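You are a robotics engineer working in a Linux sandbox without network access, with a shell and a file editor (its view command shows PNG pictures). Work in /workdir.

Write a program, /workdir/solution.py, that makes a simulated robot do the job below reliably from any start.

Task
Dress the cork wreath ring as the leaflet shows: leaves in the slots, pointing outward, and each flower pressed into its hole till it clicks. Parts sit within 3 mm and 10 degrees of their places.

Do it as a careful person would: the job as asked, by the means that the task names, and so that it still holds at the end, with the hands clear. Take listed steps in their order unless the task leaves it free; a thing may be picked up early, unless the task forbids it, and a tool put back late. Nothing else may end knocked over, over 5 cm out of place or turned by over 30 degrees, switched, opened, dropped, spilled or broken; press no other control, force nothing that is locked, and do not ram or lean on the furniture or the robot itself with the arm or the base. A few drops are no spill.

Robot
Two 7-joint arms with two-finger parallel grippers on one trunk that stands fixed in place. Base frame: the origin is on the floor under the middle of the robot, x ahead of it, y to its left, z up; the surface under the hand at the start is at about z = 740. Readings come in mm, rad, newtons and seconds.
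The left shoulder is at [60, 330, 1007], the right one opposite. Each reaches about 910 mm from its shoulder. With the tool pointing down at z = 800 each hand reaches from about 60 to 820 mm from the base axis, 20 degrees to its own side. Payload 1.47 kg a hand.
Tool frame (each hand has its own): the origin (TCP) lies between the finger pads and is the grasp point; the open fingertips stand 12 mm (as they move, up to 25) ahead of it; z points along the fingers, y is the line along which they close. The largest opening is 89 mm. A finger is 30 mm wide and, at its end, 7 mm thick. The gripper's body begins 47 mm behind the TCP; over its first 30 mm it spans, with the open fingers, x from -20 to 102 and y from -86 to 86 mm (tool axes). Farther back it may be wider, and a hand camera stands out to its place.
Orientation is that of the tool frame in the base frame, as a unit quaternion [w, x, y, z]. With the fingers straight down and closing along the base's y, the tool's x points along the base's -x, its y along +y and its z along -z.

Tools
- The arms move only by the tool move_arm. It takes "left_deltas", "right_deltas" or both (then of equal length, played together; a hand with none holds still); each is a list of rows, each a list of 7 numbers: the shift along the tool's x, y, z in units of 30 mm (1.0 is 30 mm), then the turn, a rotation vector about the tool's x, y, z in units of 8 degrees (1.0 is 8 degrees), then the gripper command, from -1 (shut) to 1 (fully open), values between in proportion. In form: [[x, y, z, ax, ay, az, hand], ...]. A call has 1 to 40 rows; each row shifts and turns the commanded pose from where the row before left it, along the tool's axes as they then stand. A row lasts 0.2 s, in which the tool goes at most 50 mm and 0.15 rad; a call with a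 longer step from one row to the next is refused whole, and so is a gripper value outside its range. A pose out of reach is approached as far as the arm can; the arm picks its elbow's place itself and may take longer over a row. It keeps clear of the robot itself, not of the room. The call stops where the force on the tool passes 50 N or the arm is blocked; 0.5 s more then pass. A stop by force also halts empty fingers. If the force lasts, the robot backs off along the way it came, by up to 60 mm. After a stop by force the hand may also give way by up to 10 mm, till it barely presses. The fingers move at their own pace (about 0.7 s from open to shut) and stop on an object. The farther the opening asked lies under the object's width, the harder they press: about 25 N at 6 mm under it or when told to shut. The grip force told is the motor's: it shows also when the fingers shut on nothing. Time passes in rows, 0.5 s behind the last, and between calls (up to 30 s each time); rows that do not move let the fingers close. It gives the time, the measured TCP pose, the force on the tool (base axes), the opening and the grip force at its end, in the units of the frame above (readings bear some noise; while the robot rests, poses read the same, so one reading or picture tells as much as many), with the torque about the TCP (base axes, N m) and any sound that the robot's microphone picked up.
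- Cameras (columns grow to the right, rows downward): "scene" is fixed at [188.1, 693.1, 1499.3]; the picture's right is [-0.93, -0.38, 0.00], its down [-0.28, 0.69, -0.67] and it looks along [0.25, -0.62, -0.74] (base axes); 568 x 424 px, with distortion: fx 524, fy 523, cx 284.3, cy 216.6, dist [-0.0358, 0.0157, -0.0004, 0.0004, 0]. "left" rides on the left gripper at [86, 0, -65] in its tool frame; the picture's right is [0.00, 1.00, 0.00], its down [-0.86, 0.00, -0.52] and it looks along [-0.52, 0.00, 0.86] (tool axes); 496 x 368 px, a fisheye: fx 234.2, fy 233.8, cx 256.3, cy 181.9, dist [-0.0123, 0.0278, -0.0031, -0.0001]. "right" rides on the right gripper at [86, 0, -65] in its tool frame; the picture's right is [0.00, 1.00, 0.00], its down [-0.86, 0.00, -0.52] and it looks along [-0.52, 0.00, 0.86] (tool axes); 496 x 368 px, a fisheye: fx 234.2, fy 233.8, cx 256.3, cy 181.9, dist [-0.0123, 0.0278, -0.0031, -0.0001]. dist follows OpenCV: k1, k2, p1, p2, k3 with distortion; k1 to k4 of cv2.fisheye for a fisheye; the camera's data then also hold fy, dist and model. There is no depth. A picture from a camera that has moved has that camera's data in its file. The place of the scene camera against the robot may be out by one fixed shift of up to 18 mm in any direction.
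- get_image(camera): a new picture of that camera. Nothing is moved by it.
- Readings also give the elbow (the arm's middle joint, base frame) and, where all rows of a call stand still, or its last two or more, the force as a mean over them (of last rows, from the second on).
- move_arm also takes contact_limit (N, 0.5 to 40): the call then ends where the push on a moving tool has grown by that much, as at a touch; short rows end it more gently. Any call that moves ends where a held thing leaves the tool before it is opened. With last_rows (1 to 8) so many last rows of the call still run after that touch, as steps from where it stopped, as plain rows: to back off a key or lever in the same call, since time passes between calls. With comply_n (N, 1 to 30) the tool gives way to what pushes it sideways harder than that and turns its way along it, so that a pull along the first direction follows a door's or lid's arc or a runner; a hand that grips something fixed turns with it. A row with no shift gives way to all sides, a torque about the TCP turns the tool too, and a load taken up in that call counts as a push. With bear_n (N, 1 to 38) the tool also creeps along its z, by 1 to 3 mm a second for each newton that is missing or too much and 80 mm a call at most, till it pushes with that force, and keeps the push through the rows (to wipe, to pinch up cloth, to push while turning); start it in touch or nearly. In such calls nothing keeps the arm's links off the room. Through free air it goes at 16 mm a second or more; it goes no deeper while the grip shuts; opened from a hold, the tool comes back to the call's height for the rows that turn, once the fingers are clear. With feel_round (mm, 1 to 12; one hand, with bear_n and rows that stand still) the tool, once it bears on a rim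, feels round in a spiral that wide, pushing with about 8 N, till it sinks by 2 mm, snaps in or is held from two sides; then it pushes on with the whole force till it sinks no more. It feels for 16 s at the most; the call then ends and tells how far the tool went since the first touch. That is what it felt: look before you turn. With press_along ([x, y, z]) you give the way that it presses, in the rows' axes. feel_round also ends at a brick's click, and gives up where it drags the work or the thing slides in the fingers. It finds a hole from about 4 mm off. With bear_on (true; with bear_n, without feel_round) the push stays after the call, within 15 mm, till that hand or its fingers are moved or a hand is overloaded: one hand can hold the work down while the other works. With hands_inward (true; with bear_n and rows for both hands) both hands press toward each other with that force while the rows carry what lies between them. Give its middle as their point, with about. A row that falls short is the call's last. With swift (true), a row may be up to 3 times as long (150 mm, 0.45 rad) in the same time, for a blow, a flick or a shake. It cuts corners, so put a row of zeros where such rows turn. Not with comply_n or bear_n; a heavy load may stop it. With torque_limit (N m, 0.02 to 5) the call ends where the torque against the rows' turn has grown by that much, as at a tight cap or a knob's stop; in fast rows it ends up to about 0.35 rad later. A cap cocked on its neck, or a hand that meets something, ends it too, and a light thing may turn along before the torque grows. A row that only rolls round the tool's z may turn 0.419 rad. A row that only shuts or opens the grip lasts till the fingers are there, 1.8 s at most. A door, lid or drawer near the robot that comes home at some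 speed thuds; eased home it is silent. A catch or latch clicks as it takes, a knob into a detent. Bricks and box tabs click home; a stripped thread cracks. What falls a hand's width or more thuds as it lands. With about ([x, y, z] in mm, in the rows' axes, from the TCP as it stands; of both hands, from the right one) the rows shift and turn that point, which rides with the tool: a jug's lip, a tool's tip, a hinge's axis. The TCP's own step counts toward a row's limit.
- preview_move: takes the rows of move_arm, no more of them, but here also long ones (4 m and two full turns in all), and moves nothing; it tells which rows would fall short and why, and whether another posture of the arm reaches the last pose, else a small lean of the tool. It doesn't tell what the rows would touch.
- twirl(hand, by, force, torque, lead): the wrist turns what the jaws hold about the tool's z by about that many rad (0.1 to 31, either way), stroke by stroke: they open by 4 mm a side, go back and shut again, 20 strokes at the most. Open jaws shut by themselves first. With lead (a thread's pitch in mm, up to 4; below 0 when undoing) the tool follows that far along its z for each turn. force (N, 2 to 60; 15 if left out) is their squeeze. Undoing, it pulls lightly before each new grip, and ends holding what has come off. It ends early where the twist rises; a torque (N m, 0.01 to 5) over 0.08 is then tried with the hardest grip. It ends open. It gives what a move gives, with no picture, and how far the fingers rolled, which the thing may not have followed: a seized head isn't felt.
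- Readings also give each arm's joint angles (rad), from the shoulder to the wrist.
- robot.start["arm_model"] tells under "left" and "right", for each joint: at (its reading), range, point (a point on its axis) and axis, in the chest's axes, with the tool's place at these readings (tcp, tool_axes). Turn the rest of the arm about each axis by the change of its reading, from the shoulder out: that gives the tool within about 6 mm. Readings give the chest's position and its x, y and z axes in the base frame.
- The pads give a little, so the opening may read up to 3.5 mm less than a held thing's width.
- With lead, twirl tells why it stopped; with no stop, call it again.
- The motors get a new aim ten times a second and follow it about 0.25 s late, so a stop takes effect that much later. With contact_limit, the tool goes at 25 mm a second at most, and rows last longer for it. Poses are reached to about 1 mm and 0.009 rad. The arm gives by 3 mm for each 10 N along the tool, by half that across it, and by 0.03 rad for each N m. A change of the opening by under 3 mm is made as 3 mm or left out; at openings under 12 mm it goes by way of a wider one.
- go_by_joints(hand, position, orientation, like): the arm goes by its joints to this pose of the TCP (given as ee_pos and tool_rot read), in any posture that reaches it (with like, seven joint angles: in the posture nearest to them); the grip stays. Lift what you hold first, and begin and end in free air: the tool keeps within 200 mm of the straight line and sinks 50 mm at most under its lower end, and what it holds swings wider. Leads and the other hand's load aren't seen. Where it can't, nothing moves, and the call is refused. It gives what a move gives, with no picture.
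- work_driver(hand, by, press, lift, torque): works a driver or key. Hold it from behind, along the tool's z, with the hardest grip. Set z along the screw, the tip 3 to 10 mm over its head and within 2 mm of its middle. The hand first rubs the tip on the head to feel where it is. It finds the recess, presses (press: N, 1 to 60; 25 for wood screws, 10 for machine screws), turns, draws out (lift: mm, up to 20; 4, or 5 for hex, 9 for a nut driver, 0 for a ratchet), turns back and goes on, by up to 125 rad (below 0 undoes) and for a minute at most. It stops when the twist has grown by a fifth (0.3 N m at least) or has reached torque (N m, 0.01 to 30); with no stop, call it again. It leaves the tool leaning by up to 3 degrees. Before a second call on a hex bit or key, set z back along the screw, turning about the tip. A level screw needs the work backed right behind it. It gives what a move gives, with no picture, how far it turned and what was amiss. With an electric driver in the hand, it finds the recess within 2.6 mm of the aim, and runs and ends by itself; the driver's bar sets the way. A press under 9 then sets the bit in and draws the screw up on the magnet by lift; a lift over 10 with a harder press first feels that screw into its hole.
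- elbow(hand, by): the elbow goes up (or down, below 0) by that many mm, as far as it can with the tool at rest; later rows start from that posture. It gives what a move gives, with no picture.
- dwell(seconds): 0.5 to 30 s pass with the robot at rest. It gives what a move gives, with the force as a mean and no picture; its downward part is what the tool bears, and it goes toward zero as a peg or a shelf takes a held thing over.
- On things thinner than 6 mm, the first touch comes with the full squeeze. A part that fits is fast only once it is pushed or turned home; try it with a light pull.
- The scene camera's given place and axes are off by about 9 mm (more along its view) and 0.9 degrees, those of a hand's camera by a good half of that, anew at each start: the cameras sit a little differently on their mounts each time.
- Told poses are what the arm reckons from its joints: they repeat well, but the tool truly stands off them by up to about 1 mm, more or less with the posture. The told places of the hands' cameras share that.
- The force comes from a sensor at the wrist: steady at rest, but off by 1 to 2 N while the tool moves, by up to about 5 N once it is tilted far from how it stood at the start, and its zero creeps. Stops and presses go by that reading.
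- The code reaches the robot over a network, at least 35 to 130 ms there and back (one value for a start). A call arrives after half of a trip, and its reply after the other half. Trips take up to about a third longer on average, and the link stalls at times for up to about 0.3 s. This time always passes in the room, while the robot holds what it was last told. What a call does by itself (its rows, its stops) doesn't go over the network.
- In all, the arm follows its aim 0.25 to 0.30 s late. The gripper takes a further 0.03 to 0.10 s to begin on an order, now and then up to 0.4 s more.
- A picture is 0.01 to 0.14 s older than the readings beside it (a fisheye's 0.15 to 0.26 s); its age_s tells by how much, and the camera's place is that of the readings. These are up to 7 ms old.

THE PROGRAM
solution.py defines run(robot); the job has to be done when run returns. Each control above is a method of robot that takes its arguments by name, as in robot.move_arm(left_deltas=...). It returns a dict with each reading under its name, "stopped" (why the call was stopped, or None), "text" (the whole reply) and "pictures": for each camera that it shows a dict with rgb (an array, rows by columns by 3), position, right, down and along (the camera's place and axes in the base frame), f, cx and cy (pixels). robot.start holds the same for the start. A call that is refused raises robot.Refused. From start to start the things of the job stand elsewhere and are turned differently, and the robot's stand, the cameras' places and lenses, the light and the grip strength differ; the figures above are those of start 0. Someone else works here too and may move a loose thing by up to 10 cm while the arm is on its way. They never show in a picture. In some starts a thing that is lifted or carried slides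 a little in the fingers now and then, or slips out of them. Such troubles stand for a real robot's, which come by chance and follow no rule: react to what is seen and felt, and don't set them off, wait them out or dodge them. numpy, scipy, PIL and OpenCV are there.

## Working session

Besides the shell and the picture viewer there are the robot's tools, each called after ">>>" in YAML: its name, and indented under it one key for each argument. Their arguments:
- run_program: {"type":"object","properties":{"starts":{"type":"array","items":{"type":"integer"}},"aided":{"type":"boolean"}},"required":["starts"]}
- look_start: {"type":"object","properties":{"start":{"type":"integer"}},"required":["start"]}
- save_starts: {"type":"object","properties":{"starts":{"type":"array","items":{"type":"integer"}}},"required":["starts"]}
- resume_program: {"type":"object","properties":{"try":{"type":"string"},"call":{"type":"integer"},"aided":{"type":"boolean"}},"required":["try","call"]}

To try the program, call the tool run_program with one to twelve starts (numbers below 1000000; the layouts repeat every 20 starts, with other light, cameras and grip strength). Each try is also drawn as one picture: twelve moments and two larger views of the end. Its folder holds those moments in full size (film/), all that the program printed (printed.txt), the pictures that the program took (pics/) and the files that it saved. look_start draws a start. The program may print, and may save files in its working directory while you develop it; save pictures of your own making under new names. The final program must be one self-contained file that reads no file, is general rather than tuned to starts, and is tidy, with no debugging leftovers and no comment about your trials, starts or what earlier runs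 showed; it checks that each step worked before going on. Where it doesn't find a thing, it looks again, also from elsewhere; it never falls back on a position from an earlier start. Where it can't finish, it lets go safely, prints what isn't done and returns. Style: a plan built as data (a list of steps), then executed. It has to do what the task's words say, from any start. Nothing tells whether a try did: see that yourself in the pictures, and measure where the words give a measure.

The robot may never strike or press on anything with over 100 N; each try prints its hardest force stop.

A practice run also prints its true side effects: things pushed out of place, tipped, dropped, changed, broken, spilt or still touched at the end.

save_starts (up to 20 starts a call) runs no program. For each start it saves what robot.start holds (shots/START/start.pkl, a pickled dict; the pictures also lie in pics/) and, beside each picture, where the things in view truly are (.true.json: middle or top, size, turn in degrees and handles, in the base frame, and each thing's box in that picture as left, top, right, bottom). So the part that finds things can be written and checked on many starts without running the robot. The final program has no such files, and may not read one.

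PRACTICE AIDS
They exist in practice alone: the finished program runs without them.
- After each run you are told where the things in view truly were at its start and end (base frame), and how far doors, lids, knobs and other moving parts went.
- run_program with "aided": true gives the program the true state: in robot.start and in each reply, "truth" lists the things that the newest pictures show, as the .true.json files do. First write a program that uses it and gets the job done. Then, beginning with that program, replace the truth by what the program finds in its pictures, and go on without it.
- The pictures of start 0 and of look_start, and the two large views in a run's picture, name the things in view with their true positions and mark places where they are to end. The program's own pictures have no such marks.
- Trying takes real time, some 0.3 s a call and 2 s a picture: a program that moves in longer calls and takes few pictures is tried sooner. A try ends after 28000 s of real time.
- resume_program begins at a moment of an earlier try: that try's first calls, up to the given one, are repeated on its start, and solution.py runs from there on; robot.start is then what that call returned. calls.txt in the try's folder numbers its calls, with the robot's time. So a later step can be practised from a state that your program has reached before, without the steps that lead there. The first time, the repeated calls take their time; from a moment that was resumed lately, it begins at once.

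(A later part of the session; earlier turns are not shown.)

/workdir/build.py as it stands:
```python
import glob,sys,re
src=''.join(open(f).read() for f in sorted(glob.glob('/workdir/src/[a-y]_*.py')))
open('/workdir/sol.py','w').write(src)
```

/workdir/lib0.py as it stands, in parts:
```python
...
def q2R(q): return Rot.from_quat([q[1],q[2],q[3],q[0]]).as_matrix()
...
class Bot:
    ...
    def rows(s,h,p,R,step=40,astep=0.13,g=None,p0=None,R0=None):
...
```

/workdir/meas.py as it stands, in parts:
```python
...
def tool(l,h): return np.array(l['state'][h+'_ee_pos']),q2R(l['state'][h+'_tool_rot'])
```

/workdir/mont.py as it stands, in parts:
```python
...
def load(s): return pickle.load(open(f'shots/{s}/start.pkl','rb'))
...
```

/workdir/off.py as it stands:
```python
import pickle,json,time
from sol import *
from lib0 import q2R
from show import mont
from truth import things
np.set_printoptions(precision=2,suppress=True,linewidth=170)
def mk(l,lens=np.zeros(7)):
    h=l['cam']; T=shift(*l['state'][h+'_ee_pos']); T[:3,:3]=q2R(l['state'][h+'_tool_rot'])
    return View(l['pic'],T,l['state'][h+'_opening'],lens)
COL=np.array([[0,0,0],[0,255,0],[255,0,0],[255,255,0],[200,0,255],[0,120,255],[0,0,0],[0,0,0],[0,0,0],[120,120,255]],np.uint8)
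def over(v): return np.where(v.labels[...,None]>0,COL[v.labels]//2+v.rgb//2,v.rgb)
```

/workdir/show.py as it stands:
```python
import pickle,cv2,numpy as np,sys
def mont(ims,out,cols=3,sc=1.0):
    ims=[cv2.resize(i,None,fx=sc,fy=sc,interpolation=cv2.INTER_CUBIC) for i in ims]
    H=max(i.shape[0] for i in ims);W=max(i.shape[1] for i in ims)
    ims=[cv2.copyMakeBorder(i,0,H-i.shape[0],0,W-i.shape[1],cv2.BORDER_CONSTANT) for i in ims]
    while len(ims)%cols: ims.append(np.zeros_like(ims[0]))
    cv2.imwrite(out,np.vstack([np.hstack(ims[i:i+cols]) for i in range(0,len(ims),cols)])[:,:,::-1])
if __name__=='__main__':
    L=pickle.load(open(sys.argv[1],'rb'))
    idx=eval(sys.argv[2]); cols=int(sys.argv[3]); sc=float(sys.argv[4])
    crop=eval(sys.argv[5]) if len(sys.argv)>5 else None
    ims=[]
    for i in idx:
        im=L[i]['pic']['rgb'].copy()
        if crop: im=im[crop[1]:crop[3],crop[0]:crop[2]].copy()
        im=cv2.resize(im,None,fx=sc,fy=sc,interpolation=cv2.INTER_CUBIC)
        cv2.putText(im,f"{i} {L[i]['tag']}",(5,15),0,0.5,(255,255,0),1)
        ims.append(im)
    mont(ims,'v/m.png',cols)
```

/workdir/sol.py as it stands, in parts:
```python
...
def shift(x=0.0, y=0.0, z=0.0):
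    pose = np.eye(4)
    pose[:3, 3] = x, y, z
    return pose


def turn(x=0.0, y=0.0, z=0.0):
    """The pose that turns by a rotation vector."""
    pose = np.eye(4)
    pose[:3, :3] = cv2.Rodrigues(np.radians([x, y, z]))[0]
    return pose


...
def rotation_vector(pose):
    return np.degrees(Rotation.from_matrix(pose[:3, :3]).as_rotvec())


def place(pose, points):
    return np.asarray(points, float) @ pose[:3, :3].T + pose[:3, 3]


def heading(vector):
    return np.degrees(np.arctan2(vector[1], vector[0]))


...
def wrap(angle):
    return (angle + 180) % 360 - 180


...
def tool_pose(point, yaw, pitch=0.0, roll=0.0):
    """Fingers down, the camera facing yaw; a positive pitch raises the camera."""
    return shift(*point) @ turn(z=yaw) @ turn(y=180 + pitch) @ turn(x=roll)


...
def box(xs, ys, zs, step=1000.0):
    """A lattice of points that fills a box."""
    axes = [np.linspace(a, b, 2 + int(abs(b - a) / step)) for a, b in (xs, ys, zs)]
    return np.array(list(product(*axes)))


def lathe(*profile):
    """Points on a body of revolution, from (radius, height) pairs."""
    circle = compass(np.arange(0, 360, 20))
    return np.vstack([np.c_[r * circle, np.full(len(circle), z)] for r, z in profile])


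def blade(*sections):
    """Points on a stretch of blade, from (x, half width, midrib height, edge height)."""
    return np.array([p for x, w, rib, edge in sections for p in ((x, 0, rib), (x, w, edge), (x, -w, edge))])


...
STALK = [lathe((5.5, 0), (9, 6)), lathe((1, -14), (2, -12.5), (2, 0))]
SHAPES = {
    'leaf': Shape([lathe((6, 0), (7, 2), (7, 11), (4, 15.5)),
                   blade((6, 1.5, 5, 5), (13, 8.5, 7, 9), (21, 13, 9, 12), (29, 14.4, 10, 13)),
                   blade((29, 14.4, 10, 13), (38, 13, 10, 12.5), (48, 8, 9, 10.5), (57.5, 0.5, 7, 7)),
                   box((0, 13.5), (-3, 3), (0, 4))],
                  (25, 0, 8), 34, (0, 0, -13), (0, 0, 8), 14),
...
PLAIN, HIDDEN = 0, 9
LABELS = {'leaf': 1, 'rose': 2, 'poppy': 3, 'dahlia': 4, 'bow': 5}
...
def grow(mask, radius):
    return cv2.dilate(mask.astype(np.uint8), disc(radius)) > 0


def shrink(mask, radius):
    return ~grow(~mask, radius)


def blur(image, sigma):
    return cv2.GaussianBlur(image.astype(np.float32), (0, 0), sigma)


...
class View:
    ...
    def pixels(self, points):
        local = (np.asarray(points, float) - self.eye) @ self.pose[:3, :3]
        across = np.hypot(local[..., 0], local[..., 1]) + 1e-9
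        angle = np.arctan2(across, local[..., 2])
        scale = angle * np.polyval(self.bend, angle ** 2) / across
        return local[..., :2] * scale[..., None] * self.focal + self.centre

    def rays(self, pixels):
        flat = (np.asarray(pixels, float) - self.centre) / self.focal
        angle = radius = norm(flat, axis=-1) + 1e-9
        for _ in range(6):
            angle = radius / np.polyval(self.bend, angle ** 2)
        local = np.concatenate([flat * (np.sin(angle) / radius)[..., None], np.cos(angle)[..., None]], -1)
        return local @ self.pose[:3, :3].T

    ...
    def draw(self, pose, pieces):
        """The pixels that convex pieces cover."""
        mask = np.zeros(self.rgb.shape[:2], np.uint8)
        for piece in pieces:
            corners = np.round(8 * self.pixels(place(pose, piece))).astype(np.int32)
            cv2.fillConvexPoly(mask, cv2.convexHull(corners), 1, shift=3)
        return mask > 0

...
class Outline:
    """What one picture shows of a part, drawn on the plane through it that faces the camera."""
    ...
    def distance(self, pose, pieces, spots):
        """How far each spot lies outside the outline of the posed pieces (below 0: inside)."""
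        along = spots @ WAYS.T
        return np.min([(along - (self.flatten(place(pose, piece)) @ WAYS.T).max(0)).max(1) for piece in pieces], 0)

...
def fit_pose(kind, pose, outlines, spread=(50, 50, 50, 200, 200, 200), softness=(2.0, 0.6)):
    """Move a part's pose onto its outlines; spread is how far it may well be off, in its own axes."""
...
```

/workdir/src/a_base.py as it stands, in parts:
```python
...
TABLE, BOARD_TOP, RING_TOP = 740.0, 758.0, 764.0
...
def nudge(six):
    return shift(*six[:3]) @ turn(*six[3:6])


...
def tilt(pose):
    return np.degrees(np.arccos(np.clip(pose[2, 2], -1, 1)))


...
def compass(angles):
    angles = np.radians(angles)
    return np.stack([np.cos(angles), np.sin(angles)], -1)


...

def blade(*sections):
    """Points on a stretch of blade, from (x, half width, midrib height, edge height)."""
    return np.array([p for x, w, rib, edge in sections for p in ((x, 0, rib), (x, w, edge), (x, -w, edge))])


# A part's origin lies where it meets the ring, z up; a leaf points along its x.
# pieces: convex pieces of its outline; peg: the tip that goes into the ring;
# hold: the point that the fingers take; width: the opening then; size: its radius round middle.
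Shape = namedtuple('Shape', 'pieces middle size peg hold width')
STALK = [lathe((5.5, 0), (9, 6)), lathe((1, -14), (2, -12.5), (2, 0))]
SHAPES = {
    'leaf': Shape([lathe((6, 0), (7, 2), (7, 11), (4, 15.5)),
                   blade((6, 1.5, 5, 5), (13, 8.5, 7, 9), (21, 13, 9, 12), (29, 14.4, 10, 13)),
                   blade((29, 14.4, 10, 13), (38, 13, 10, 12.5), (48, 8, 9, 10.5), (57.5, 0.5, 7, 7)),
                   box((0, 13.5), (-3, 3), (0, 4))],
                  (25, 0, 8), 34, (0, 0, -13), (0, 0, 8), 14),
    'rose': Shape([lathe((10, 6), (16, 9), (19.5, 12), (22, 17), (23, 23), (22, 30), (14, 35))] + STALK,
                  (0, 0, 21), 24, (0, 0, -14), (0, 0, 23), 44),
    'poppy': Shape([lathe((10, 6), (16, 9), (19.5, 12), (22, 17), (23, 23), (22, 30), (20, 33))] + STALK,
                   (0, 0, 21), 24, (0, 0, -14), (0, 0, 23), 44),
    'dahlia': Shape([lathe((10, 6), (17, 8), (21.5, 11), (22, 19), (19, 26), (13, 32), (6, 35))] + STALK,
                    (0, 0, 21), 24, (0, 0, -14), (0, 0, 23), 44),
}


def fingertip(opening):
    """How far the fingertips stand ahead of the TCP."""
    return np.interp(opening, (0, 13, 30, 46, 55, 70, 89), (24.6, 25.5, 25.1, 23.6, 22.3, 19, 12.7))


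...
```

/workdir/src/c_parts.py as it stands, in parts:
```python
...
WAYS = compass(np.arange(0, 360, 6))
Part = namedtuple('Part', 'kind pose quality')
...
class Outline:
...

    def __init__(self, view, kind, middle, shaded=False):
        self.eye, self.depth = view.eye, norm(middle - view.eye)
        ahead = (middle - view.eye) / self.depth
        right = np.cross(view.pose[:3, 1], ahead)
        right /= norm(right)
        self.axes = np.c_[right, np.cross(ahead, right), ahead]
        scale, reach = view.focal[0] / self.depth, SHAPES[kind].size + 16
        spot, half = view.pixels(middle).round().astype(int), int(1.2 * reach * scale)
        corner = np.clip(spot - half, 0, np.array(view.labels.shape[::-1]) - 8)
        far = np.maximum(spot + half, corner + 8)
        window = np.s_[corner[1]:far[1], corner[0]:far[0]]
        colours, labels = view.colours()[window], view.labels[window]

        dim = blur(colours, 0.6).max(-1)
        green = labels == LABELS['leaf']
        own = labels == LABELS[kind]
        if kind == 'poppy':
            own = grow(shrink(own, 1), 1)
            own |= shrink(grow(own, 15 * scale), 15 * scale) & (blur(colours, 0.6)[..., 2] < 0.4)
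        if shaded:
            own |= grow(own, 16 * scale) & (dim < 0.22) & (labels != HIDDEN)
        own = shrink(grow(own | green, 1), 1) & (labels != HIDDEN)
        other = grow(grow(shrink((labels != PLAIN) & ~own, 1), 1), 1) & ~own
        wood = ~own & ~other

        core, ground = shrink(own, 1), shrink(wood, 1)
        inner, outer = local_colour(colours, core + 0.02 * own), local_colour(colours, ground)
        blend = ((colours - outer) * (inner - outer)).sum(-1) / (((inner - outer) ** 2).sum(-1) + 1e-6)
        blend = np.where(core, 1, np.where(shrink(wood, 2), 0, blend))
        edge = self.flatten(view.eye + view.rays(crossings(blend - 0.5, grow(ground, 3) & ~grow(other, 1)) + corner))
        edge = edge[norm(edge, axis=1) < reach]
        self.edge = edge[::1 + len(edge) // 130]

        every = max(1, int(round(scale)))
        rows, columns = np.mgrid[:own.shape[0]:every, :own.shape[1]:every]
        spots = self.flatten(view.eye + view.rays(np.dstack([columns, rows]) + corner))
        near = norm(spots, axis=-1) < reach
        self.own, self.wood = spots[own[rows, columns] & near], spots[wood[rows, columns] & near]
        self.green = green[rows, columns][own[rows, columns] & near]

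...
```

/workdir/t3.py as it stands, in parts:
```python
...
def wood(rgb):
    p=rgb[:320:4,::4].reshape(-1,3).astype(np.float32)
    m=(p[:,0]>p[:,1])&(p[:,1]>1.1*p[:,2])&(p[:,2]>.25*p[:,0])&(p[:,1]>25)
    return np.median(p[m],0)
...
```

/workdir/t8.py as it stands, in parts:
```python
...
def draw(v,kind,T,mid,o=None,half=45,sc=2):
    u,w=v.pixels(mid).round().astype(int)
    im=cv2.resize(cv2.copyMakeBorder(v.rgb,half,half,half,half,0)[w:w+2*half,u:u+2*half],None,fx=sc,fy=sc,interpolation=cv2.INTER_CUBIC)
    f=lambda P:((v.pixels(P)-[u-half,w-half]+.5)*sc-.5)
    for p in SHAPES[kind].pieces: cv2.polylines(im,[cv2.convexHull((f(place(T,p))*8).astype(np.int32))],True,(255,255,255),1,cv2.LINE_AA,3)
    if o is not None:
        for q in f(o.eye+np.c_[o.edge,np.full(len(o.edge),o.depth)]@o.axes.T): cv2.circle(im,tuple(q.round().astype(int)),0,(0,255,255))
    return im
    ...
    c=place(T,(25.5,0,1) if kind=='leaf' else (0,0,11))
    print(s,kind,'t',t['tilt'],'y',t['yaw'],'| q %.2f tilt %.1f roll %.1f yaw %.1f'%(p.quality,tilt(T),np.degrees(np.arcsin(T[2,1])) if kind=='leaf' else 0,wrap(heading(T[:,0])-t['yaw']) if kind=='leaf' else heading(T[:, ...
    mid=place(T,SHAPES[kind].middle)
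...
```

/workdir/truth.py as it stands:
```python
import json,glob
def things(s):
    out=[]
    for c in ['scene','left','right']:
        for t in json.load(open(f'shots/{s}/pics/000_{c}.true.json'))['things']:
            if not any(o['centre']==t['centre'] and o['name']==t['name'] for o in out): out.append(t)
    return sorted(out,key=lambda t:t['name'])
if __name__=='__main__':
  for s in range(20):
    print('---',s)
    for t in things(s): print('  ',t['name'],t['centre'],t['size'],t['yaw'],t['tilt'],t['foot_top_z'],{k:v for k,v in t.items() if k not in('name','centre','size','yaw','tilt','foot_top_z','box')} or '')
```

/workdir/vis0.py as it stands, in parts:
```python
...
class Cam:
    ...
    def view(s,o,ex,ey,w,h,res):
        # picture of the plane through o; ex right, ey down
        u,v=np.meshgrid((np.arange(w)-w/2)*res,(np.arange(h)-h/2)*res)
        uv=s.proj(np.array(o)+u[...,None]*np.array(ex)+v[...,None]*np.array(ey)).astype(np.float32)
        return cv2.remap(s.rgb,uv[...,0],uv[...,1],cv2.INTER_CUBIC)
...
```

View /workdir/v/m.png

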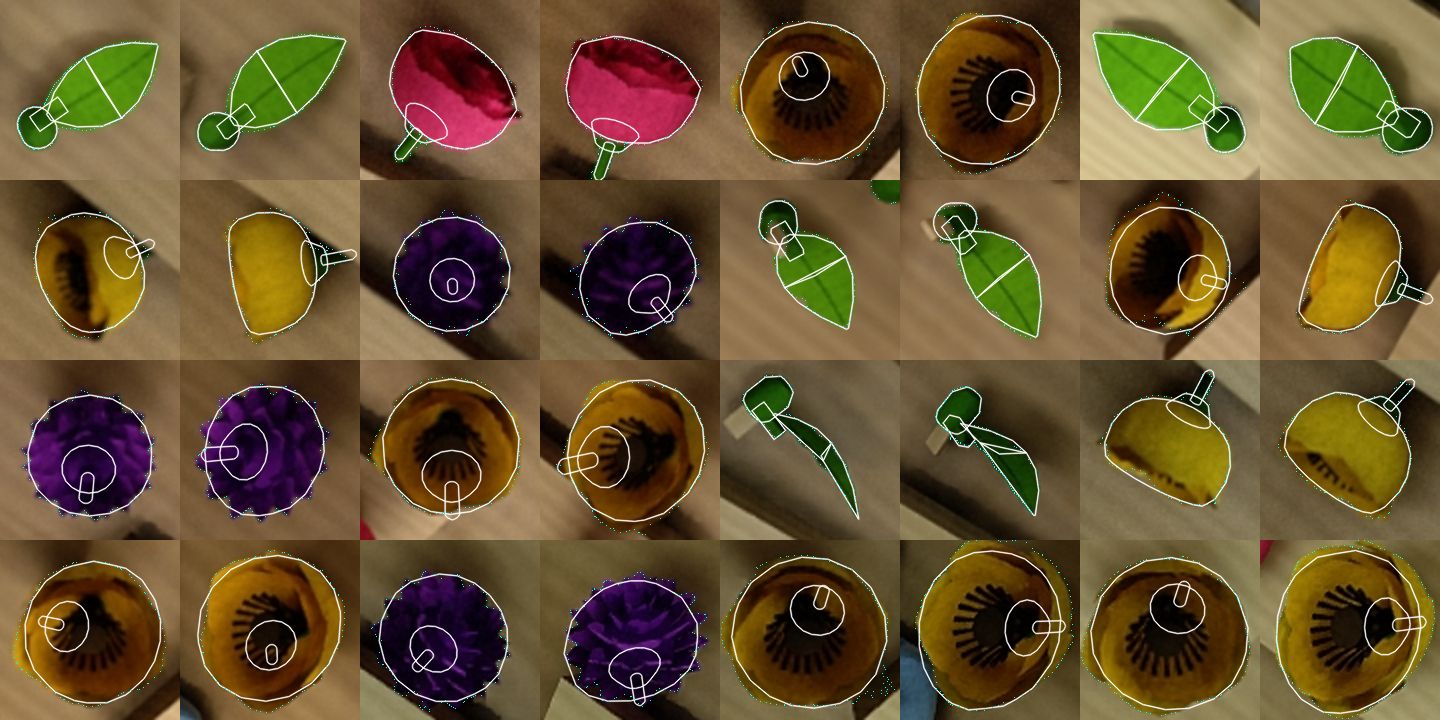

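```bash
cd /workdir && cat > t9.py <<'E'
from off import *
import sol
D=pickle.load(open('close.pkl','rb')); _,R=pickle.load(open('fits.pkl','rb'))
def truthpose(kind,t,T):
    tl=t['tilt']
    if kind=='leaf':
        Q=turn(z=t['yaw'])@(turn(y=18.) if tl==18 else turn(y=8)@turn(x=180) if tl==172 else turn(x=-90) if tl==90 else np.eye(4))
        z={18:753.7,172:756.2,90:None}.get(tl,758 if t['centre'][2]==759 else 753)
    else:
        hd=min((t['yaw']+90,t['yaw']-90),key=lambda a:abs(wrap(a-heading(T[:,2]))))
        Q=turn(z=hd)@turn(y=tl); z=749.8 if 50<tl<60 else 762 if tl>80 else 754 if t['centre'][2]==765 else 758
    m=SHAPES[kind].middle; P=shift(*place(T,m))@Q@inv(shift(*m))
    if z: P[2,3]=z
    return P,z
def leafp(a):
    S=[(x,*a[7+3*i:10+3*i]) for i,x in enumerate((6,13,21,29,38,48))]+[(a[25],0.5,a[26],a[26])]
    return [lathe((a[0],0),(a[1],a[2]),(a[3],a[4]),(a[5],a[6])),blade(*S[:4]),blade(*S[3:]),box((0,13.5),(-3,3),(0,4))]
a0={'leaf':[6,7,2,7,11,4,15.5, 1.5,5,5, 8.5,7,9, 13,9,12, 14.4,10,13, 13,10,12.5, 8,9,10.5,57.5,7],
 'rose':[10,6,16,9,19.5,12,22,17,23,23,22,30,14,35],'poppy':[10,6,16,9,19.5,12,22,17,23,23,22,30,20,33],'dahlia':[10,6,17,8,21.5,11,22,19,19,26,13,32,6,35]}
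def pieces(kind,a): return leafp(a) if kind=='leaf' else [lathe(*np.reshape(a,(-1,2)))]+STALK
def refine(kind,items,a0,rounds=6):
    a=np.array(a0,float); a00=a.copy()
    for it in range(rounds):
        pc=pieces(kind,a); SHAPES[kind]=SHAPES[kind]._replace(pieces=pc)
        # joint linearised step with per-item offsets
        def res(i,a_,d):
            P,z,O,free=items[i]; Q=shift(*d[:3])@P@turn(*d[3:]); pc=pieces(kind,a_)
            return np.concatenate([o.distance(Q,pc,o.edge) for o in O])
        if it==0: off=np.zeros((len(items),6))
        n=len(a); rows=[];rhs=[];tot=[]
        for i in range(len(items)):
            r=res(i,a,off[i]); w=1/np.sqrt(1+(r/(0.5 if kind=='leaf' else 1.5))**2); J=np.zeros((len(r),n+6*len(items)))
            for k in range(n): b=a.copy(); b[k]+=.05; J[:,k]=(res(i,b,off[i])-r)/.05
            for k in range(6): d=off[i].copy(); d[k]+=.05; J[:,n+6*i+k]=(res(i,a,d)-r)/.05
            rows.append(J*w[:,None]); rhs.append(-r*w); tot.append(np.median(abs(r)))
        pr=np.r_[np.full(n,1/1.5),np.concatenate([[.01,.01,2 if z else .01]+[.01 if free else 3]*3 for P,z,O,free in items])]
        rows.append(np.diag(pr)); rhs.append(-pr*np.r_[a-a00,off.ravel()])
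        dx=np.linalg.lstsq(np.vstack(rows),np.concatenate(rhs),rcond=None)[0]*.8
        a+=dx[:n]; off+=dx[n:].reshape(-1,6)
    print(kind,len(items),'med',np.mean(tot).round(3),a.round(1).tolist(),'dz',off[:,2].round(1))
    return a
if __name__=='__main__':
  for kind in a0:
    items=[]
    for (s,t,ls,x),T in zip(D,R):
        if kind not in t['name']: continue
        P,z=truthpose(kind,t,T); items.append((P,z,[Outline(mk(l,x),kind,place(P,SHAPES[kind].middle)) for l in ls],z is None))
    if kind!='leaf':
        L=pickle.load(open('runs/006_start0/log.pkl','rb')); x=np.r_[-2.72,-1.7,-7.57,.17,-.41,.08,0.0015]
        for l in L:
            if l['tag']==kind+' side':
                T=shift(*l['state']['right_ee_pos']); T[:3,:3]=q2R(l['state']['right_tool_rot']); P=T@shift(0,0,38)@turn(y=180)
                o=Outline(mk(l,x),kind,place(P,(0,0,21))); P=fit_pose(kind,P,[o],spread=(3,3,3,3,3,3),softness=(5,2,1)); items.append((P,P[2,3],[o],False))
    refine(kind,items,a0[kind],8)
E
python3 t9.py
```

```text
leaf 24 med 0.229 [7.0, 6.7, 2.0, 6.8, 11.4, 4.0, 15.3, 4.1, 5.0, 4.5, 10.0, 7.0, 7.4, 13.5, 9.0, 9.3, 14.4, 10.0, 10.2, 13.3, 10.0, 10.2, 8.9, 9.0, 8.1, 57.6, 4.4] dz [-0.6 -0.5 -0.5 -0.3 -0.3 -0.4 -0.1 -0.2 -0.  -0.3  0.3  0.2 -0.3 -6.2 -0.   0.2 -0.7 -1.2 -0.   0.  -0.5 -0.5 -0.9  0.2]
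rose 9 med 0.558 [10.2, 6.9, 16.3, 8.6, 20.1, 12.4, 22.2, 17.8, 22.9, 22.7, 23.6, 29.8, 14.6, 34.0] dz [-0.8  0.6 -0.1  0.3  0.2 -0.1  0.   0.  -0.1]
poppy 13 med 0.954 [11.1, 7.0, 17.2, 8.7, 20.1, 11.8, 21.2, 14.7, 22.8, 23.1, 24.0, 32.0, 20.1, 35.0] dz [ 0.9 -1.8  0.1  0.2 -0.9 -1.2  0.1  0.3 -0.4  0.5  0.   0.3  0.2]
dahlia 8 med 0.835 [10.0, 6.6, 17.0, 8.0, 21.1, 10.2, 22.0, 20.4, 19.4, 26.9, 13.9, 33.7, 7.6, 38.4] dz [ 0.7 -1.   0.8  0.6  0.4 -1.  -0.2 -0.1]
```

```bash
cd /workdir && python3 - <<'E'
import re
s=open('src/a_base.py').read()
a=s.index("def blade("); b=s.index("def fingertip")
s=s[:a]+'''def blade(*sections):
    """Points on a stretch of blade, from (x, half width, height) triples."""
    return np.array([p for x, w, z in sections for p in ((x, 0, z - w / 10), (x, w, z), (x, -w, z))])


# A part's origin lies where it meets the ring, z up; a leaf points along its x.
# pieces: convex pieces of its outline; size: its radius round its middle; peg: the tip that
# goes into the ring; hold: the point that the fingers take; width: their opening then.
Shape = namedtuple('Shape', 'pieces middle size peg hold width')


def flower(*head):
    stalk = [lathe((5.5, 0), (9, 6)), lathe((1, -14), (2, -12.5), (2, 0))]
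    return Shape([lathe(*head)] + stalk, (0, 0, 21), 24, (0, 0, -14), (0, 0, 23), 44)


SHAPES = {
    'leaf': Shape([lathe((6.9, 0), (6.9, 11.4), (4, 15.3)), box((0, 13.5), (-3, 3), (0, 4)),
                   blade((6, 4, 4.7), (13, 10, 7.3), (21, 13.5, 9.2), (29, 14.4, 10.2)),
                   blade((29, 14.4, 10.2), (38, 13.3, 10.1), (48, 8.9, 8.2), (57.6, 0.5, 4.4))],
                  (25, 0, 8), 34, (0, 0, -13), (0, 0, 8), 14),
    'rose': flower((10, 6.8), (16.3, 8.6), (20.1, 12.4), (22.2, 17.8), (23.6, 29.8), (14.6, 34)),
    'poppy': flower((11, 7), (17.2, 8.7), (21.2, 14), (22.8, 23), (24, 32), (20, 35)),
    'dahlia': flower((10, 6.6), (21.1, 10.2), (22, 20.4), (19.4, 26.9), (13.9, 33.7), (7.6, 37.5)),
}


'''+s[b:]
open('src/a_base.py','w').write(s)
s=open('src/c_parts.py').read()
a=s.index("        self.edge = edge[::"); 
s=s[:a]+'''        self.edge = edge[::1 + len(edge) // 110] @ WAYS.T

        every = max(1, int(round(1.4 * scale)))
        rows, columns = np.mgrid[:own.shape[0]:every, :own.shape[1]:every]
        spots = self.flatten(view.eye + view.rays(np.dstack([columns, rows]) + corner))
        near = norm(spots, axis=-1) < reach
        self.own, self.wood = spots[own[rows, columns] & near], spots[wood[rows, columns] & near]

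    def flatten(self, points):
        local = (points - self.eye) @ self.axes
        return self.depth * local[..., :2] / local[..., 2:]

    def distance(self, pose, pieces, spots):
        """How far spots, given by their reach along WAYS, lie outside the posed pieces (below 0: inside)."""
        starts = np.cumsum([0] + [len(piece) for piece in pieces[:-1]])
        bounds = np.maximum.reduceat(self.flatten(place(pose, np.vstack(pieces))) @ WAYS.T, starts)
        return (spots - bounds[:, None]).max(2).min(0)

    def overlap(self, pose, pieces):
        """Counts: the part's spots that are covered, those missed nearby, and wood that is covered."""
        outside = self.distance(pose, pieces, self.own @ WAYS.T)
        return np.array([(outside < 0.5).sum(), ((outside > 0.5) & (outside < 8)).sum(),
                         (self.distance(pose, pieces, self.wood @ WAYS.T) < -0.5).sum()])


def edge_errors(kind, pose, outlines, soft):
    """The edges' distances from a posed part, damped beyond soft."""
    errors = np.concatenate([o.distance(pose, SHAPES[kind].pieces, o.edge) for o in outlines])
    return np.sign(errors) * soft * np.sqrt(np.log1p((errors / soft) ** 2))


def fit_pose(kind, pose, outlines, spread, softness=(2.0, 0.8)):
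    """Move a part's pose onto its outlines; the smaller a spread, the stiffer that axis of the part."""
    to_middle = shift(*SHAPES[kind].middle)
    before, after, x = pose @ to_middle, inv(to_middle), np.zeros(6)
    for soft in softness:
        x = least_squares(lambda x: np.r_[edge_errors(kind, before @ nudge(x) @ after, outlines, soft), x / spread],
                          x, method='lm', x_scale=[1, 1, 1, 3, 3, 3], ftol=2e-3, max_nfev=80).x
    return before @ nudge(x) @ after


def quality(kind, pose, outlines):
    """How well a pose explains the outlines, from 0 to 1."""
    covered, missed, wrong = sum(o.overlap(pose, SHAPES[kind].pieces) for o in outlines)
    return covered / (covered + missed + wrong + 1.0)


def triangulate(outlines):
    """The point behind the middles of the blobs."""
    matrix, vector = np.zeros((3, 3)), np.zeros(3)
    for o in outlines:
        centre = np.zeros(2)
        for reach in (32, 28, 28):
            near = o.own[norm(o.own - centre, axis=1) < reach]
            centre = near.mean(0) if len(near) else centre
        ray = o.axes @ np.r_[centre, o.depth]
        across = np.eye(3) - np.outer(ray, ray) / (ray @ ray)
        matrix += across + 1e-3 * np.eye(3)
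        vector += across @ o.eye + 1e-3 * (o.eye + o.depth * o.axes[:, 2])
    return np.linalg.solve(matrix, vector)


# The ways in which a part can rest: its turn, how stiff that is, and its origin's heights over the table.
Rest = namedtuple('Rest', 'turn spread heights')
LEAF_RESTS = [Rest(turn(y=9), (1, 30, 90), (13, 14, 18, 24, 31, 37)),
              Rest(turn(y=8) @ turn(x=180), (1, 30, 90), (16, 22, 28, 34, 40)),
              Rest(turn(x=72), (5, 5, 90), (11, 14, 22, 30, 36)),
              Rest(turn(x=-72), (5, 5, 90), (11, 14, 22, 30, 36))]
FLOWER_RESTS = [Rest(turn(), (0.2, 0.2, 0.2), (14, 18, 24, 28, 32)),
                Rest(turn(y=54), (60, 0.5, 0.2), (10, 28, 34)),
                Rest(turn(y=88), (60, 0.5, 0.2), (22, 40, 46)),
                Rest(turn(y=180), (0.2, 0.2, 0.2), (36, 54, 60))]


def locate(kind, views, middle):
    """The part of this kind that the views show near a point, or None."""
    for _ in range(2):
        outlines = [o for o in (Outline(view, kind, middle) for view in views) if len(o.edge) > 12]
        if len(outlines) < 2:
            return None
        middle = triangulate(outlines)
    found = []
    for rest in LEAF_RESTS if kind == 'leaf' else FLOWER_RESTS:
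        yaws = range(0, 360, 20) if max(rest.spread) > 1 else [0]
        guesses = [shift(*middle) @ turn(z=yaw) @ rest.turn @ inv(shift(*SHAPES[kind].middle)) for yaw in yaws]
        costs = np.array([norm(edge_errors(kind, pose, outlines, 3.0)) for pose in guesses])
        dips = [k for k in costs.argsort() if costs[k] <= min(costs[k - 1], costs[(k + 1) % len(costs)])]
        for k in dips[:2]:
            pose = fit_pose(kind, guesses[k], outlines, np.r_[50, 50, 50, rest.spread])
            afloat = min(abs(pose[2, 3] - TABLE - height) for height in rest.heights)
            found.append(Part(kind, pose, quality(kind, pose, outlines) - 0.006 * max(0, afloat - 2)))
    found.sort(key=lambda part: -part.quality)
    locate.found = found
    return found[0]
'''
open('src/c_parts.py','w').write(s)
s=open('t8.py').read()
s=s.replace("np.c_[o.edge,","np.c_[o.edge[:,[0,15]],").replace("'%.1fs'%(time.time()-t0))","'%.1fs'%(time.time()-t0),[(round(q.quality,2),int(tilt(q.pose))) for q in locate.found[1:3]])").replace("else heading(T[:,2]))","else (heading(T[:,2])-t['yaw'])%180-90)")
s=s.replace("    print(s,kind,","    if kind!='leaf' or t['tilt']>5 or s==3: print(s,kind,")
open('t8.py','w').write(s)
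E
python3 build.py; python3 t8.py
```

```text
1 leaf t 18 y 159.0 | q 1.00 tilt 17.8 roll -0.4 yaw -0.2 [ 0.7  2.5 -1.1] z 752.7 0.5s [(np.float64(0.99), 18), (np.float64(0.98), 17)]
1 leaf t 18 y 7.0 | q 1.00 tilt 17.8 roll 1.2 yaw 0.4 [ 0.5  2.  -0.9] z 752.9 0.4s [(np.float64(0.99), 17), (np.float64(0.99), 18)]
1 rose t 88 y 97.0 | q 0.95 tilt 87.9 roll 0.0 yaw -2.3 [-0.9  0.8 -0.8] z 760.9 0.3s [(np.float64(0.83), 53), (np.float64(0.8), 88)]
1 rose t 0 y 82.0 | q 0.98 tilt 0.0 roll 0.0 yaw -23.8 [-0.3  1.2  0.9] z 754.9 0.3s [(np.float64(0.94), 53), (np.float64(0.93), 179)]
1 dahlia t 0 y -87.0 | q 0.95 tilt 0.0 roll 0.0 yaw 43.9 [-0.3  1.6  0.7] z 754.7 0.2s [(np.float64(0.93), 179), (np.float64(0.91), 54)]
1 poppy t 0 y -75.0 | q 0.97 tilt 0.0 roll 0.0 yaw 66.2 [-0.8  1.5  1.2] z 755.2 0.3s [(np.float64(0.94), 58), (np.float64(0.93), 54)]
3 leaf t 18 y -128.0 | q 0.99 tilt 19.1 roll 1.8 yaw 0.0 [ 2.   1.4 -0.9] z 753.5 0.5s [(np.float64(0.98), 18), (np.float64(0.95), 26)]
3 leaf t 0 y 154.0 | q 0.99 tilt 1.2 roll 0.2 yaw 1.1 [ 2.   1.7 -0.4] z 752.0 0.4s [(np.float64(0.99), 5), (np.float64(0.98), 5)]
3 leaf t 0 y -90.0 | q 0.98 tilt 1.0 roll -0.9 yaw 0.4 [ 2.   1.3 -0.5] z 757.7 0.4s [(np.float64(0.93), 174), (np.float64(0.91), 38)]
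3 leaf t 0 y -90.0 | q 0.98 tilt 0.4 roll -0.3 yaw 0.0 [ 2.2  1.  -1.2] z 756.9 0.5s [(np.float64(0.92), 174), (np.float64(0.9), 40)]
3 poppy t 53 y 29.0 | q 0.96 tilt 54.2 roll 0.0 yaw 15.2 [ 0.2  0.9 -3.1] z 746.5 0.2s [(np.float64(0.82), 88), (np.float64(0.8), 87)]
3 dahlia t 54 y -117.0 | q 0.91 tilt 54.0 roll 0.0 yaw -26.6 [-0.5 -3.7 -2.1] z 747.4 0.2s [(np.float64(0.91), 179), (np.float64(0.91), 54)]
3 rose t 0 y -87.0 | q 0.97 tilt 0.0 roll 0.0 yaw 63.4 [ 1.3  1.7 -0.1] z 753.9 0.2s [(np.float64(0.93), 179), (np.float64(0.93), 53)]
3 dahlia t 0 y -103.0 | q 0.95 tilt 0.0 roll 0.0 yaw 70.1 [-0.2  2.4  1.1] z 755.1 0.2s [(np.float64(0.94), 179), (np.float64(0.92), 55)]
13 leaf t 18 y -138.0 | q 1.00 tilt 18.5 roll 0.3 yaw 0.2 [-0.3  0.5 -0.2] z 754.0 0.4s [(np.float64(0.94), 171), (np.float64(0.91), 33)]
13 leaf t 172 y 67.0 | q 0.92 tilt 171.8 roll -1.1 yaw 0.5 [ 0.9 -0.  -0.6] z 755.0 0.4s [(np.float64(0.84), 53), (np.float64(0.79), 7)]
13 poppy t 54 y -5.0 | q 0.93 tilt 54.5 roll 0.0 yaw 8.6 [0.5 0.6 0.4] z 750.0 0.2s [(np.float64(0.83), 54), (np.float64(0.8), 179)]
13 rose t 0 y -80.0 | q 0.96 tilt 0.0 roll 0.0 yaw 81.0 [ 0.9 -0.   0.6] z 754.6 0.1s [(np.float64(0.93), 53), (np.float64(0.92), 179)]
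13 dahlia t 0 y 14.0 | q 0.95 tilt 0.0 roll 0.0 yaw -85.0 [ 0.8 -0.1  1.1] z 755.1 0.1s [(np.float64(0.94), 179), (np.float64(0.92), 56)]
13 poppy t 0 y 156.0 | q 0.97 tilt 0.1 roll 0.0 yaw -32.1 [0.9 0.1 0.3] z 754.3 0.2s [(np.float64(0.94), 53), (np.float64(0.9), 179)]
17 leaf t 18 y 2.0 | q 1.00 tilt 17.3 roll 0.3 yaw 0.3 [ 1.2 -0.1 -0.5] z 753.1 0.3s [(np.float64(1.0), 17), (np.float64(0.98), 17)]
17 leaf t 90 y 81.0 | q 0.96 tilt 91.0 roll -74.7 yaw 0.8 [0.6 0.  0.2] z 746.5 0.3s [(np.float64(0.68), 89), (np.float64(0.63), 96)]
17 rose t 54 y 170.0 | q 0.96 tilt 53.8 roll 0.0 yaw 7.5 [ 0.2 -0.6  0.4] z 749.9 0.2s [(np.float64(0.82), 179), (np.float64(0.79), 88)]
17 poppy t 54 y -151.0 | q 0.95 tilt 54.5 roll 0.0 yaw 66.0 [ 1.  -1.3 -2.4] z 747.3 0.2s [(np.float64(0.83), 86), (np.float64(0.8), 88)]
17 poppy t 54 y -155.0 | q 0.97 tilt 54.6 roll 0.0 yaw 65.6 [ 0.9 -0.7 -2. ] z 747.6 0.2s [(np.float64(0.84), 87), (np.float64(0.79), 88)]
17 poppy t 0 y 126.0 | q 0.97 tilt 0.0 roll 0.0 yaw 7.9 [ 0.5 -0.3  0.4] z 754.4 0.2s [(np.float64(0.92), 54), (np.float64(0.91), 179)]
7 leaf t 18 y -10.0 | q 1.00 tilt 17.3 roll -1.1 yaw 0.5 [ 2.2 -0.8 -1.1] z 752.6 0.3s [(np.float64(0.99), 17), (np.float64(0.98), 17)]
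7 leaf t 18 y 154.0 | q 1.00 tilt 18.0 roll -0.9 yaw -0.2 [ 2.4 -0.1 -1.8] z 752.1 0.2s [(np.float64(0.99), 19), (np.float64(0.99), 18)]
7 rose t 0 y 91.0 | q 0.98 tilt 0.0 roll 0.0 yaw 31.9 [ 1.9  0.1 -0.2] z 753.8 0.1s [(np.float64(0.94), 179), (np.float64(0.93), 54)]
7 dahlia t 0 y -151.0 | q 0.94 tilt 0.0 roll 0.0 yaw -48.9 [ 1.8  0.4 -0.3] z 753.7 0.2s [(np.float64(0.92), 179), (np.float64(0.91), 55)]
7 poppy t 0 y -45.0 | q 0.96 tilt 0.0 roll 0.0 yaw -60.6 [ 1.5 -0.   0.3] z 754.3 0.2s [(np.float64(0.94), 56), (np.float64(0.9), 87)]
7 poppy t 0 y -50.0 | q 0.97 tilt 0.0 roll 0.0 yaw -6.6 [ 1.6  1.  -0.4] z 757.6 0.2s [(np.float64(0.95), 54), (np.float64(0.9), 87)]
15 leaf t 18 y 150.0 | q 1.00 tilt 17.9 roll -1.7 yaw -1.0 [-0.2  1.7 -0.9] z 753.0 0.2s [(np.float64(0.99), 20), (np.float64(0.99), 18)]
15 leaf t 18 y -122.0 | q 0.97 tilt 17.9 roll 0.3 yaw -0.3 [ 0.4  1.2 -1.2] z 752.7 0.2s [(np.float64(0.92), 33), (np.float64(0.92), 172)]
15 leaf t 172 y -109.0 | q 0.95 tilt 171.5 roll 0.7 yaw 0.5 [-0.3  1.1 -1.3] z 754.4 0.3s [(np.float64(0.84), 41), (np.float64(0.83), 3)]
15 dahlia t 54 y 125.0 | q 0.93 tilt 54.0 roll 0.0 yaw -18.0 [-1.1  2.7 -0.5] z 749.0 0.3s [(np.float64(0.91), 179), (np.float64(0.89), 54)]
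15 rose t 0 y 139.0 | q 0.95 tilt 0.1 roll 0.0 yaw 30.6 [ 0.4  1.9 -0.3] z 753.7 0.3s [(np.float64(0.92), 179), (np.float64(0.89), 53)]
15 poppy t 0 y -4.0 | q 0.92 tilt 0.1 roll 0.0 yaw -2.4 [-0.3  0.7  0.4] z 754.4 0.4s [(np.float64(0.87), 179), (np.float64(0.87), 54)]
15 poppy t 0 y -50.0 | q 0.94 tilt 0.0 roll 0.0 yaw 46.2 [ 0.1  1.7 -0.1] z 757.9 0.3s [(np.float64(0.9), 54), (np.float64(0.86), 54)]
```

```bash
cd /workdir
cat > t10.py <<'E'
from off import *
from t8 import draw
lens=pickle.load(open('lens.pkl','rb'))
X={'left':np.r_[-2.72,-1.7,-7.57,.17,-.41,.08,0.0015],'right':np.r_[1.79,3.15,10.18,.02,.28,-.48,.0015]}
ims=[]
for f,idx in(('006',[2,3,5,7]),('007',[0,1,11,12])):
    L=pickle.load(open(f'runs/{f}_start0/log.pkl','rb'))
    for i in idx:
        l=L[i]; v=mk(l,X[l['cam']]); kind='leaf' if l['cam']=='left' else 'rose'
        H=inv(tool_pose((-8,0,28),0)) if kind=='leaf' else inv(tool_pose((0,0,38),0,-15))
        T=v.tool@H; o=Outline(v,kind,place(T,SHAPES[kind].middle),True)
        F=fit_pose(kind,T,[o],np.array([10,3,.02,.3,10,10 if kind=='leaf' else .1]))
        d=inv(T)@F; print(f,i,len(o.edge),'peg',place(d,SHAPES[kind].peg)-SHAPES[kind].peg,rotation_vector(d),round(quality(kind,F,[o]),2))
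        ims.append(draw(v,kind,F,place(T,(15,0,8) if kind=='leaf' else (0,0,15)),o,half=60,sc=3))
mont(ims,'v/m.png',4)
E
python3 t10.py
```

```text
006 2 61 peg [ 2.54 -0.3  -0.86] [ 0.   -1.99 -0.05] 1.0
006 3 45 peg [ 2.99  1.57 -1.15] [ 0.   -2.68  0.31] 0.99
006 5 63 peg [ 1.77  1.92 -1.64] [ 0.01 -3.87  0.01] 0.95
006 7 106 peg [-14.49   0.92  -4.93] [  0.05 -12.62  10.3 ] 0.28
007 0 94 peg [ 4.92 -0.24 -1.62] [-0.   -3.83  3.94] 1.0
007 1 90 peg [19.78  0.48 -7.89] [ -0.01 -22.36  10.11] 0.99
007 11 99 peg [20.89  0.79  3.22] [  0.04 -24.78   0.  ] 0.88
007 12 105 peg [3.52 0.82 0.01] [ 0.04  1.2  -0.  ] 0.97
```

View /workdir/v/m.png

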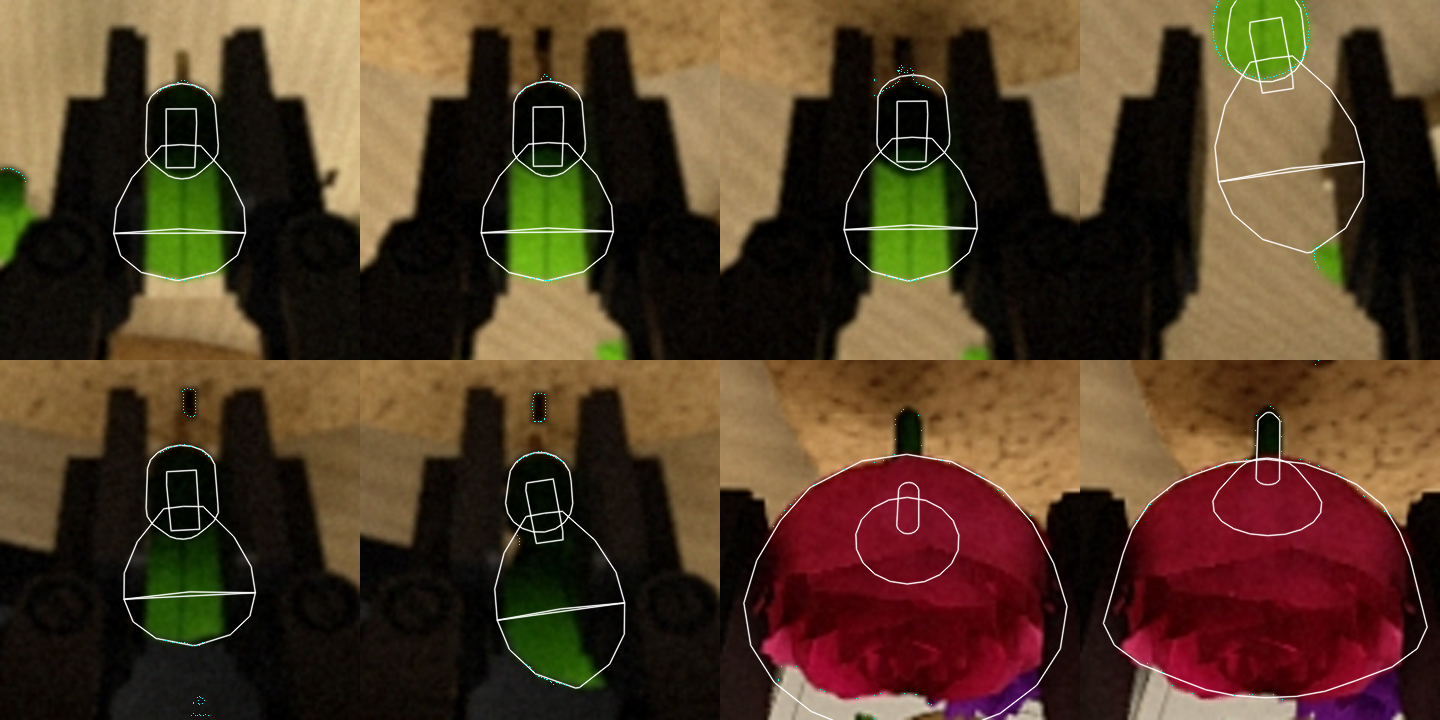

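```bash
cd /workdir && python3 - <<'E'
s=open('src/c_parts.py').read()
s=s.replace('''def fit_pose(kind, pose, outlines, spread, softness=(2.0, 0.8)):
    """Move a part's pose onto its outlines; the smaller a spread, the stiffer that axis of the part."""
    to_middle = shift(*SHAPES[kind].middle)
    before, after, x = pose @ to_middle, inv(to_middle), np.zeros(6)
    for soft in softness:''','''def fit_pose(kind, pose, outlines, spread, pivot=None):
    """Move a part's pose onto its outlines; the smaller a spread, the stiffer that axis of the part."""
    to_pivot = shift(*(SHAPES[kind].middle if pivot is None else pivot))
    before, after, x = pose @ to_pivot, inv(to_pivot), np.zeros(6)
    for soft in (2.0, 0.8):''')
s=s.replace('''    def __init__(self, view, kind, middle, shaded=False):''','''    def __init__(self, view, kind, middle):''')
s=s.replace('''        dim = blur(colours, 0.6).max(-1)
        green = labels == LABELS['leaf']
''','')
s=s.replace('''        if shaded:
            own |= grow(own, 16 * scale) & (dim < 0.22) & (labels != HIDDEN)
        own = shrink(grow(own | green, 1), 1) & (labels != HIDDEN)''','''        own = shrink(grow(own | (labels == LABELS['leaf']), 1), 1) & (labels != HIDDEN)''')
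s+='''

def dark_rim(kind):
    """The dark outline that a hand's camera sees next to a held part's peg: its centre, points, normals."""
    if kind == 'leaf':
        normals = np.c_[-compass([-60, -48, -36, -25, 25, 36, 48, 60]), np.zeros(8)]
        return np.array([-6.9, 0, 0]), 6.9 * normals, 1.1 * normals
    normals = compass([-90, -90, -90, -50, -20, 20, 50, 90, 90, 90]) @ [[-0.64, 0, -0.77], [0, 1, 0]]
    points = 2 * normals + np.outer([3, 1.5, 0, 0, 0, 0, 0, 0, 1.5, 3], (0, 0, 1)) + (0, 0, -12)
    return np.array([0, 0, -12.0]), points, 0.8 * normals


def measure_held(view, kind, pose):
    """Correct the pose of a part that is held about upright, its peg's height being taken as known."""
    anchor, points, normals = dark_rim(kind)
    along, across = (12, 2) if kind == 'leaf' else (20, 7)
    shifts = np.stack(np.meshgrid(np.arange(-along, along, 0.15), np.arange(-across, across, 0.15), [0.0]), -1)
    shifts = place(turn(z=heading(pose[:, 0])), shifts.reshape(-1, 1, 3))
    colours = blur(view.colours(), 0.5)

    def sample(spots):
        at = view.pixels(place(pose, spots) + shifts).astype(np.float32)
        return cv2.remap(colours, at, None, cv2.INTER_LINEAR)

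    outside, inside = sample(points + normals), sample(points - normals)
    step = outside[..., 0] - inside[..., 0]
    score = np.sort(step / (outside[..., 0] + inside[..., 0] + 0.05), 1)[:, :-2].mean(1)
    if kind != 'leaf':
        score *= inside[..., 1].mean(1) > 1.15 * inside[..., 0].mean(1)
    if score.max() < 0.2:
        return None
    near = norm(shifts - shifts[score.argmax()], axis=-1)[:, 0] < 1.5
    pose = shift(*shifts[(step.mean(1) * near).argmax(), 0]) @ pose

    outlines = [Outline(view, kind, place(pose, SHAPES[kind].middle))]
    spread = np.array([0.01, 0.01, 0.01, 0.01, 3, 3] if kind == 'leaf' else [0.01, 0.01, 0.01, 1, 3, 0.01])
    leans = [pose @ shift(*anchor) @ turn(y=lean) @ shift(*-anchor) for lean in range(-24, 25, 3)]
    scores = [quality(kind, lean, outlines) - 0.002 * abs(3 * k - 24) for k, lean in enumerate(leans)]
    return fit_pose(kind, leans[np.argmax(scores)], outlines, spread, anchor) if len(outlines[0].edge) else pose
'''
open('src/c_parts.py','w').write(s)
s=open('t10.py').read()
s=s.replace("o=Outline(v,kind,place(T,SHAPES[kind].middle),True)","o=Outline(v,kind,place(T,SHAPES[kind].middle))").replace("F=fit_pose(kind,T,[o],np.array([10,3,.02,.3,10,10 if kind=='leaf' else .1]))","t0=time.time(); F=measure_held(v,kind,T); print(round(time.time()-t0,2),end=' ')\n        if F is None: print(f,i,None); continue")
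open('t10.py','w').write(s)
E
python3 build.py; python3 t10.py
```

```text
0.05 006 2 90 peg [ 1.39 -0.24  0.18] [-0.   -1.52 -0.33] 0.84
0.06 006 3 59 peg [2.04 1.47 0.23] [-0.07 -1.77  2.72] 0.71
0.06 006 5 59 peg [1.57 1.41 0.2 ] [-0.02 -1.65  0.92] 0.71
0.01 006 7 None
0.06 007 0 89 peg [ 3.13 -0.8   0.43] [ 0.13 -3.4  -4.93] 0.84
0.06 007 1 76 peg [7.89 0.62 1.97] [ -0.95 -13.62   9.02] 0.84
0.16 007 11 101 peg [ 2.4   0.81 -0.  ] [ 0.31  2.99 -0.01] 0.96
0.12 007 12 98 peg [2.09 0.96 0.01] [ 0.24  3.26 -0.01] 0.96
```

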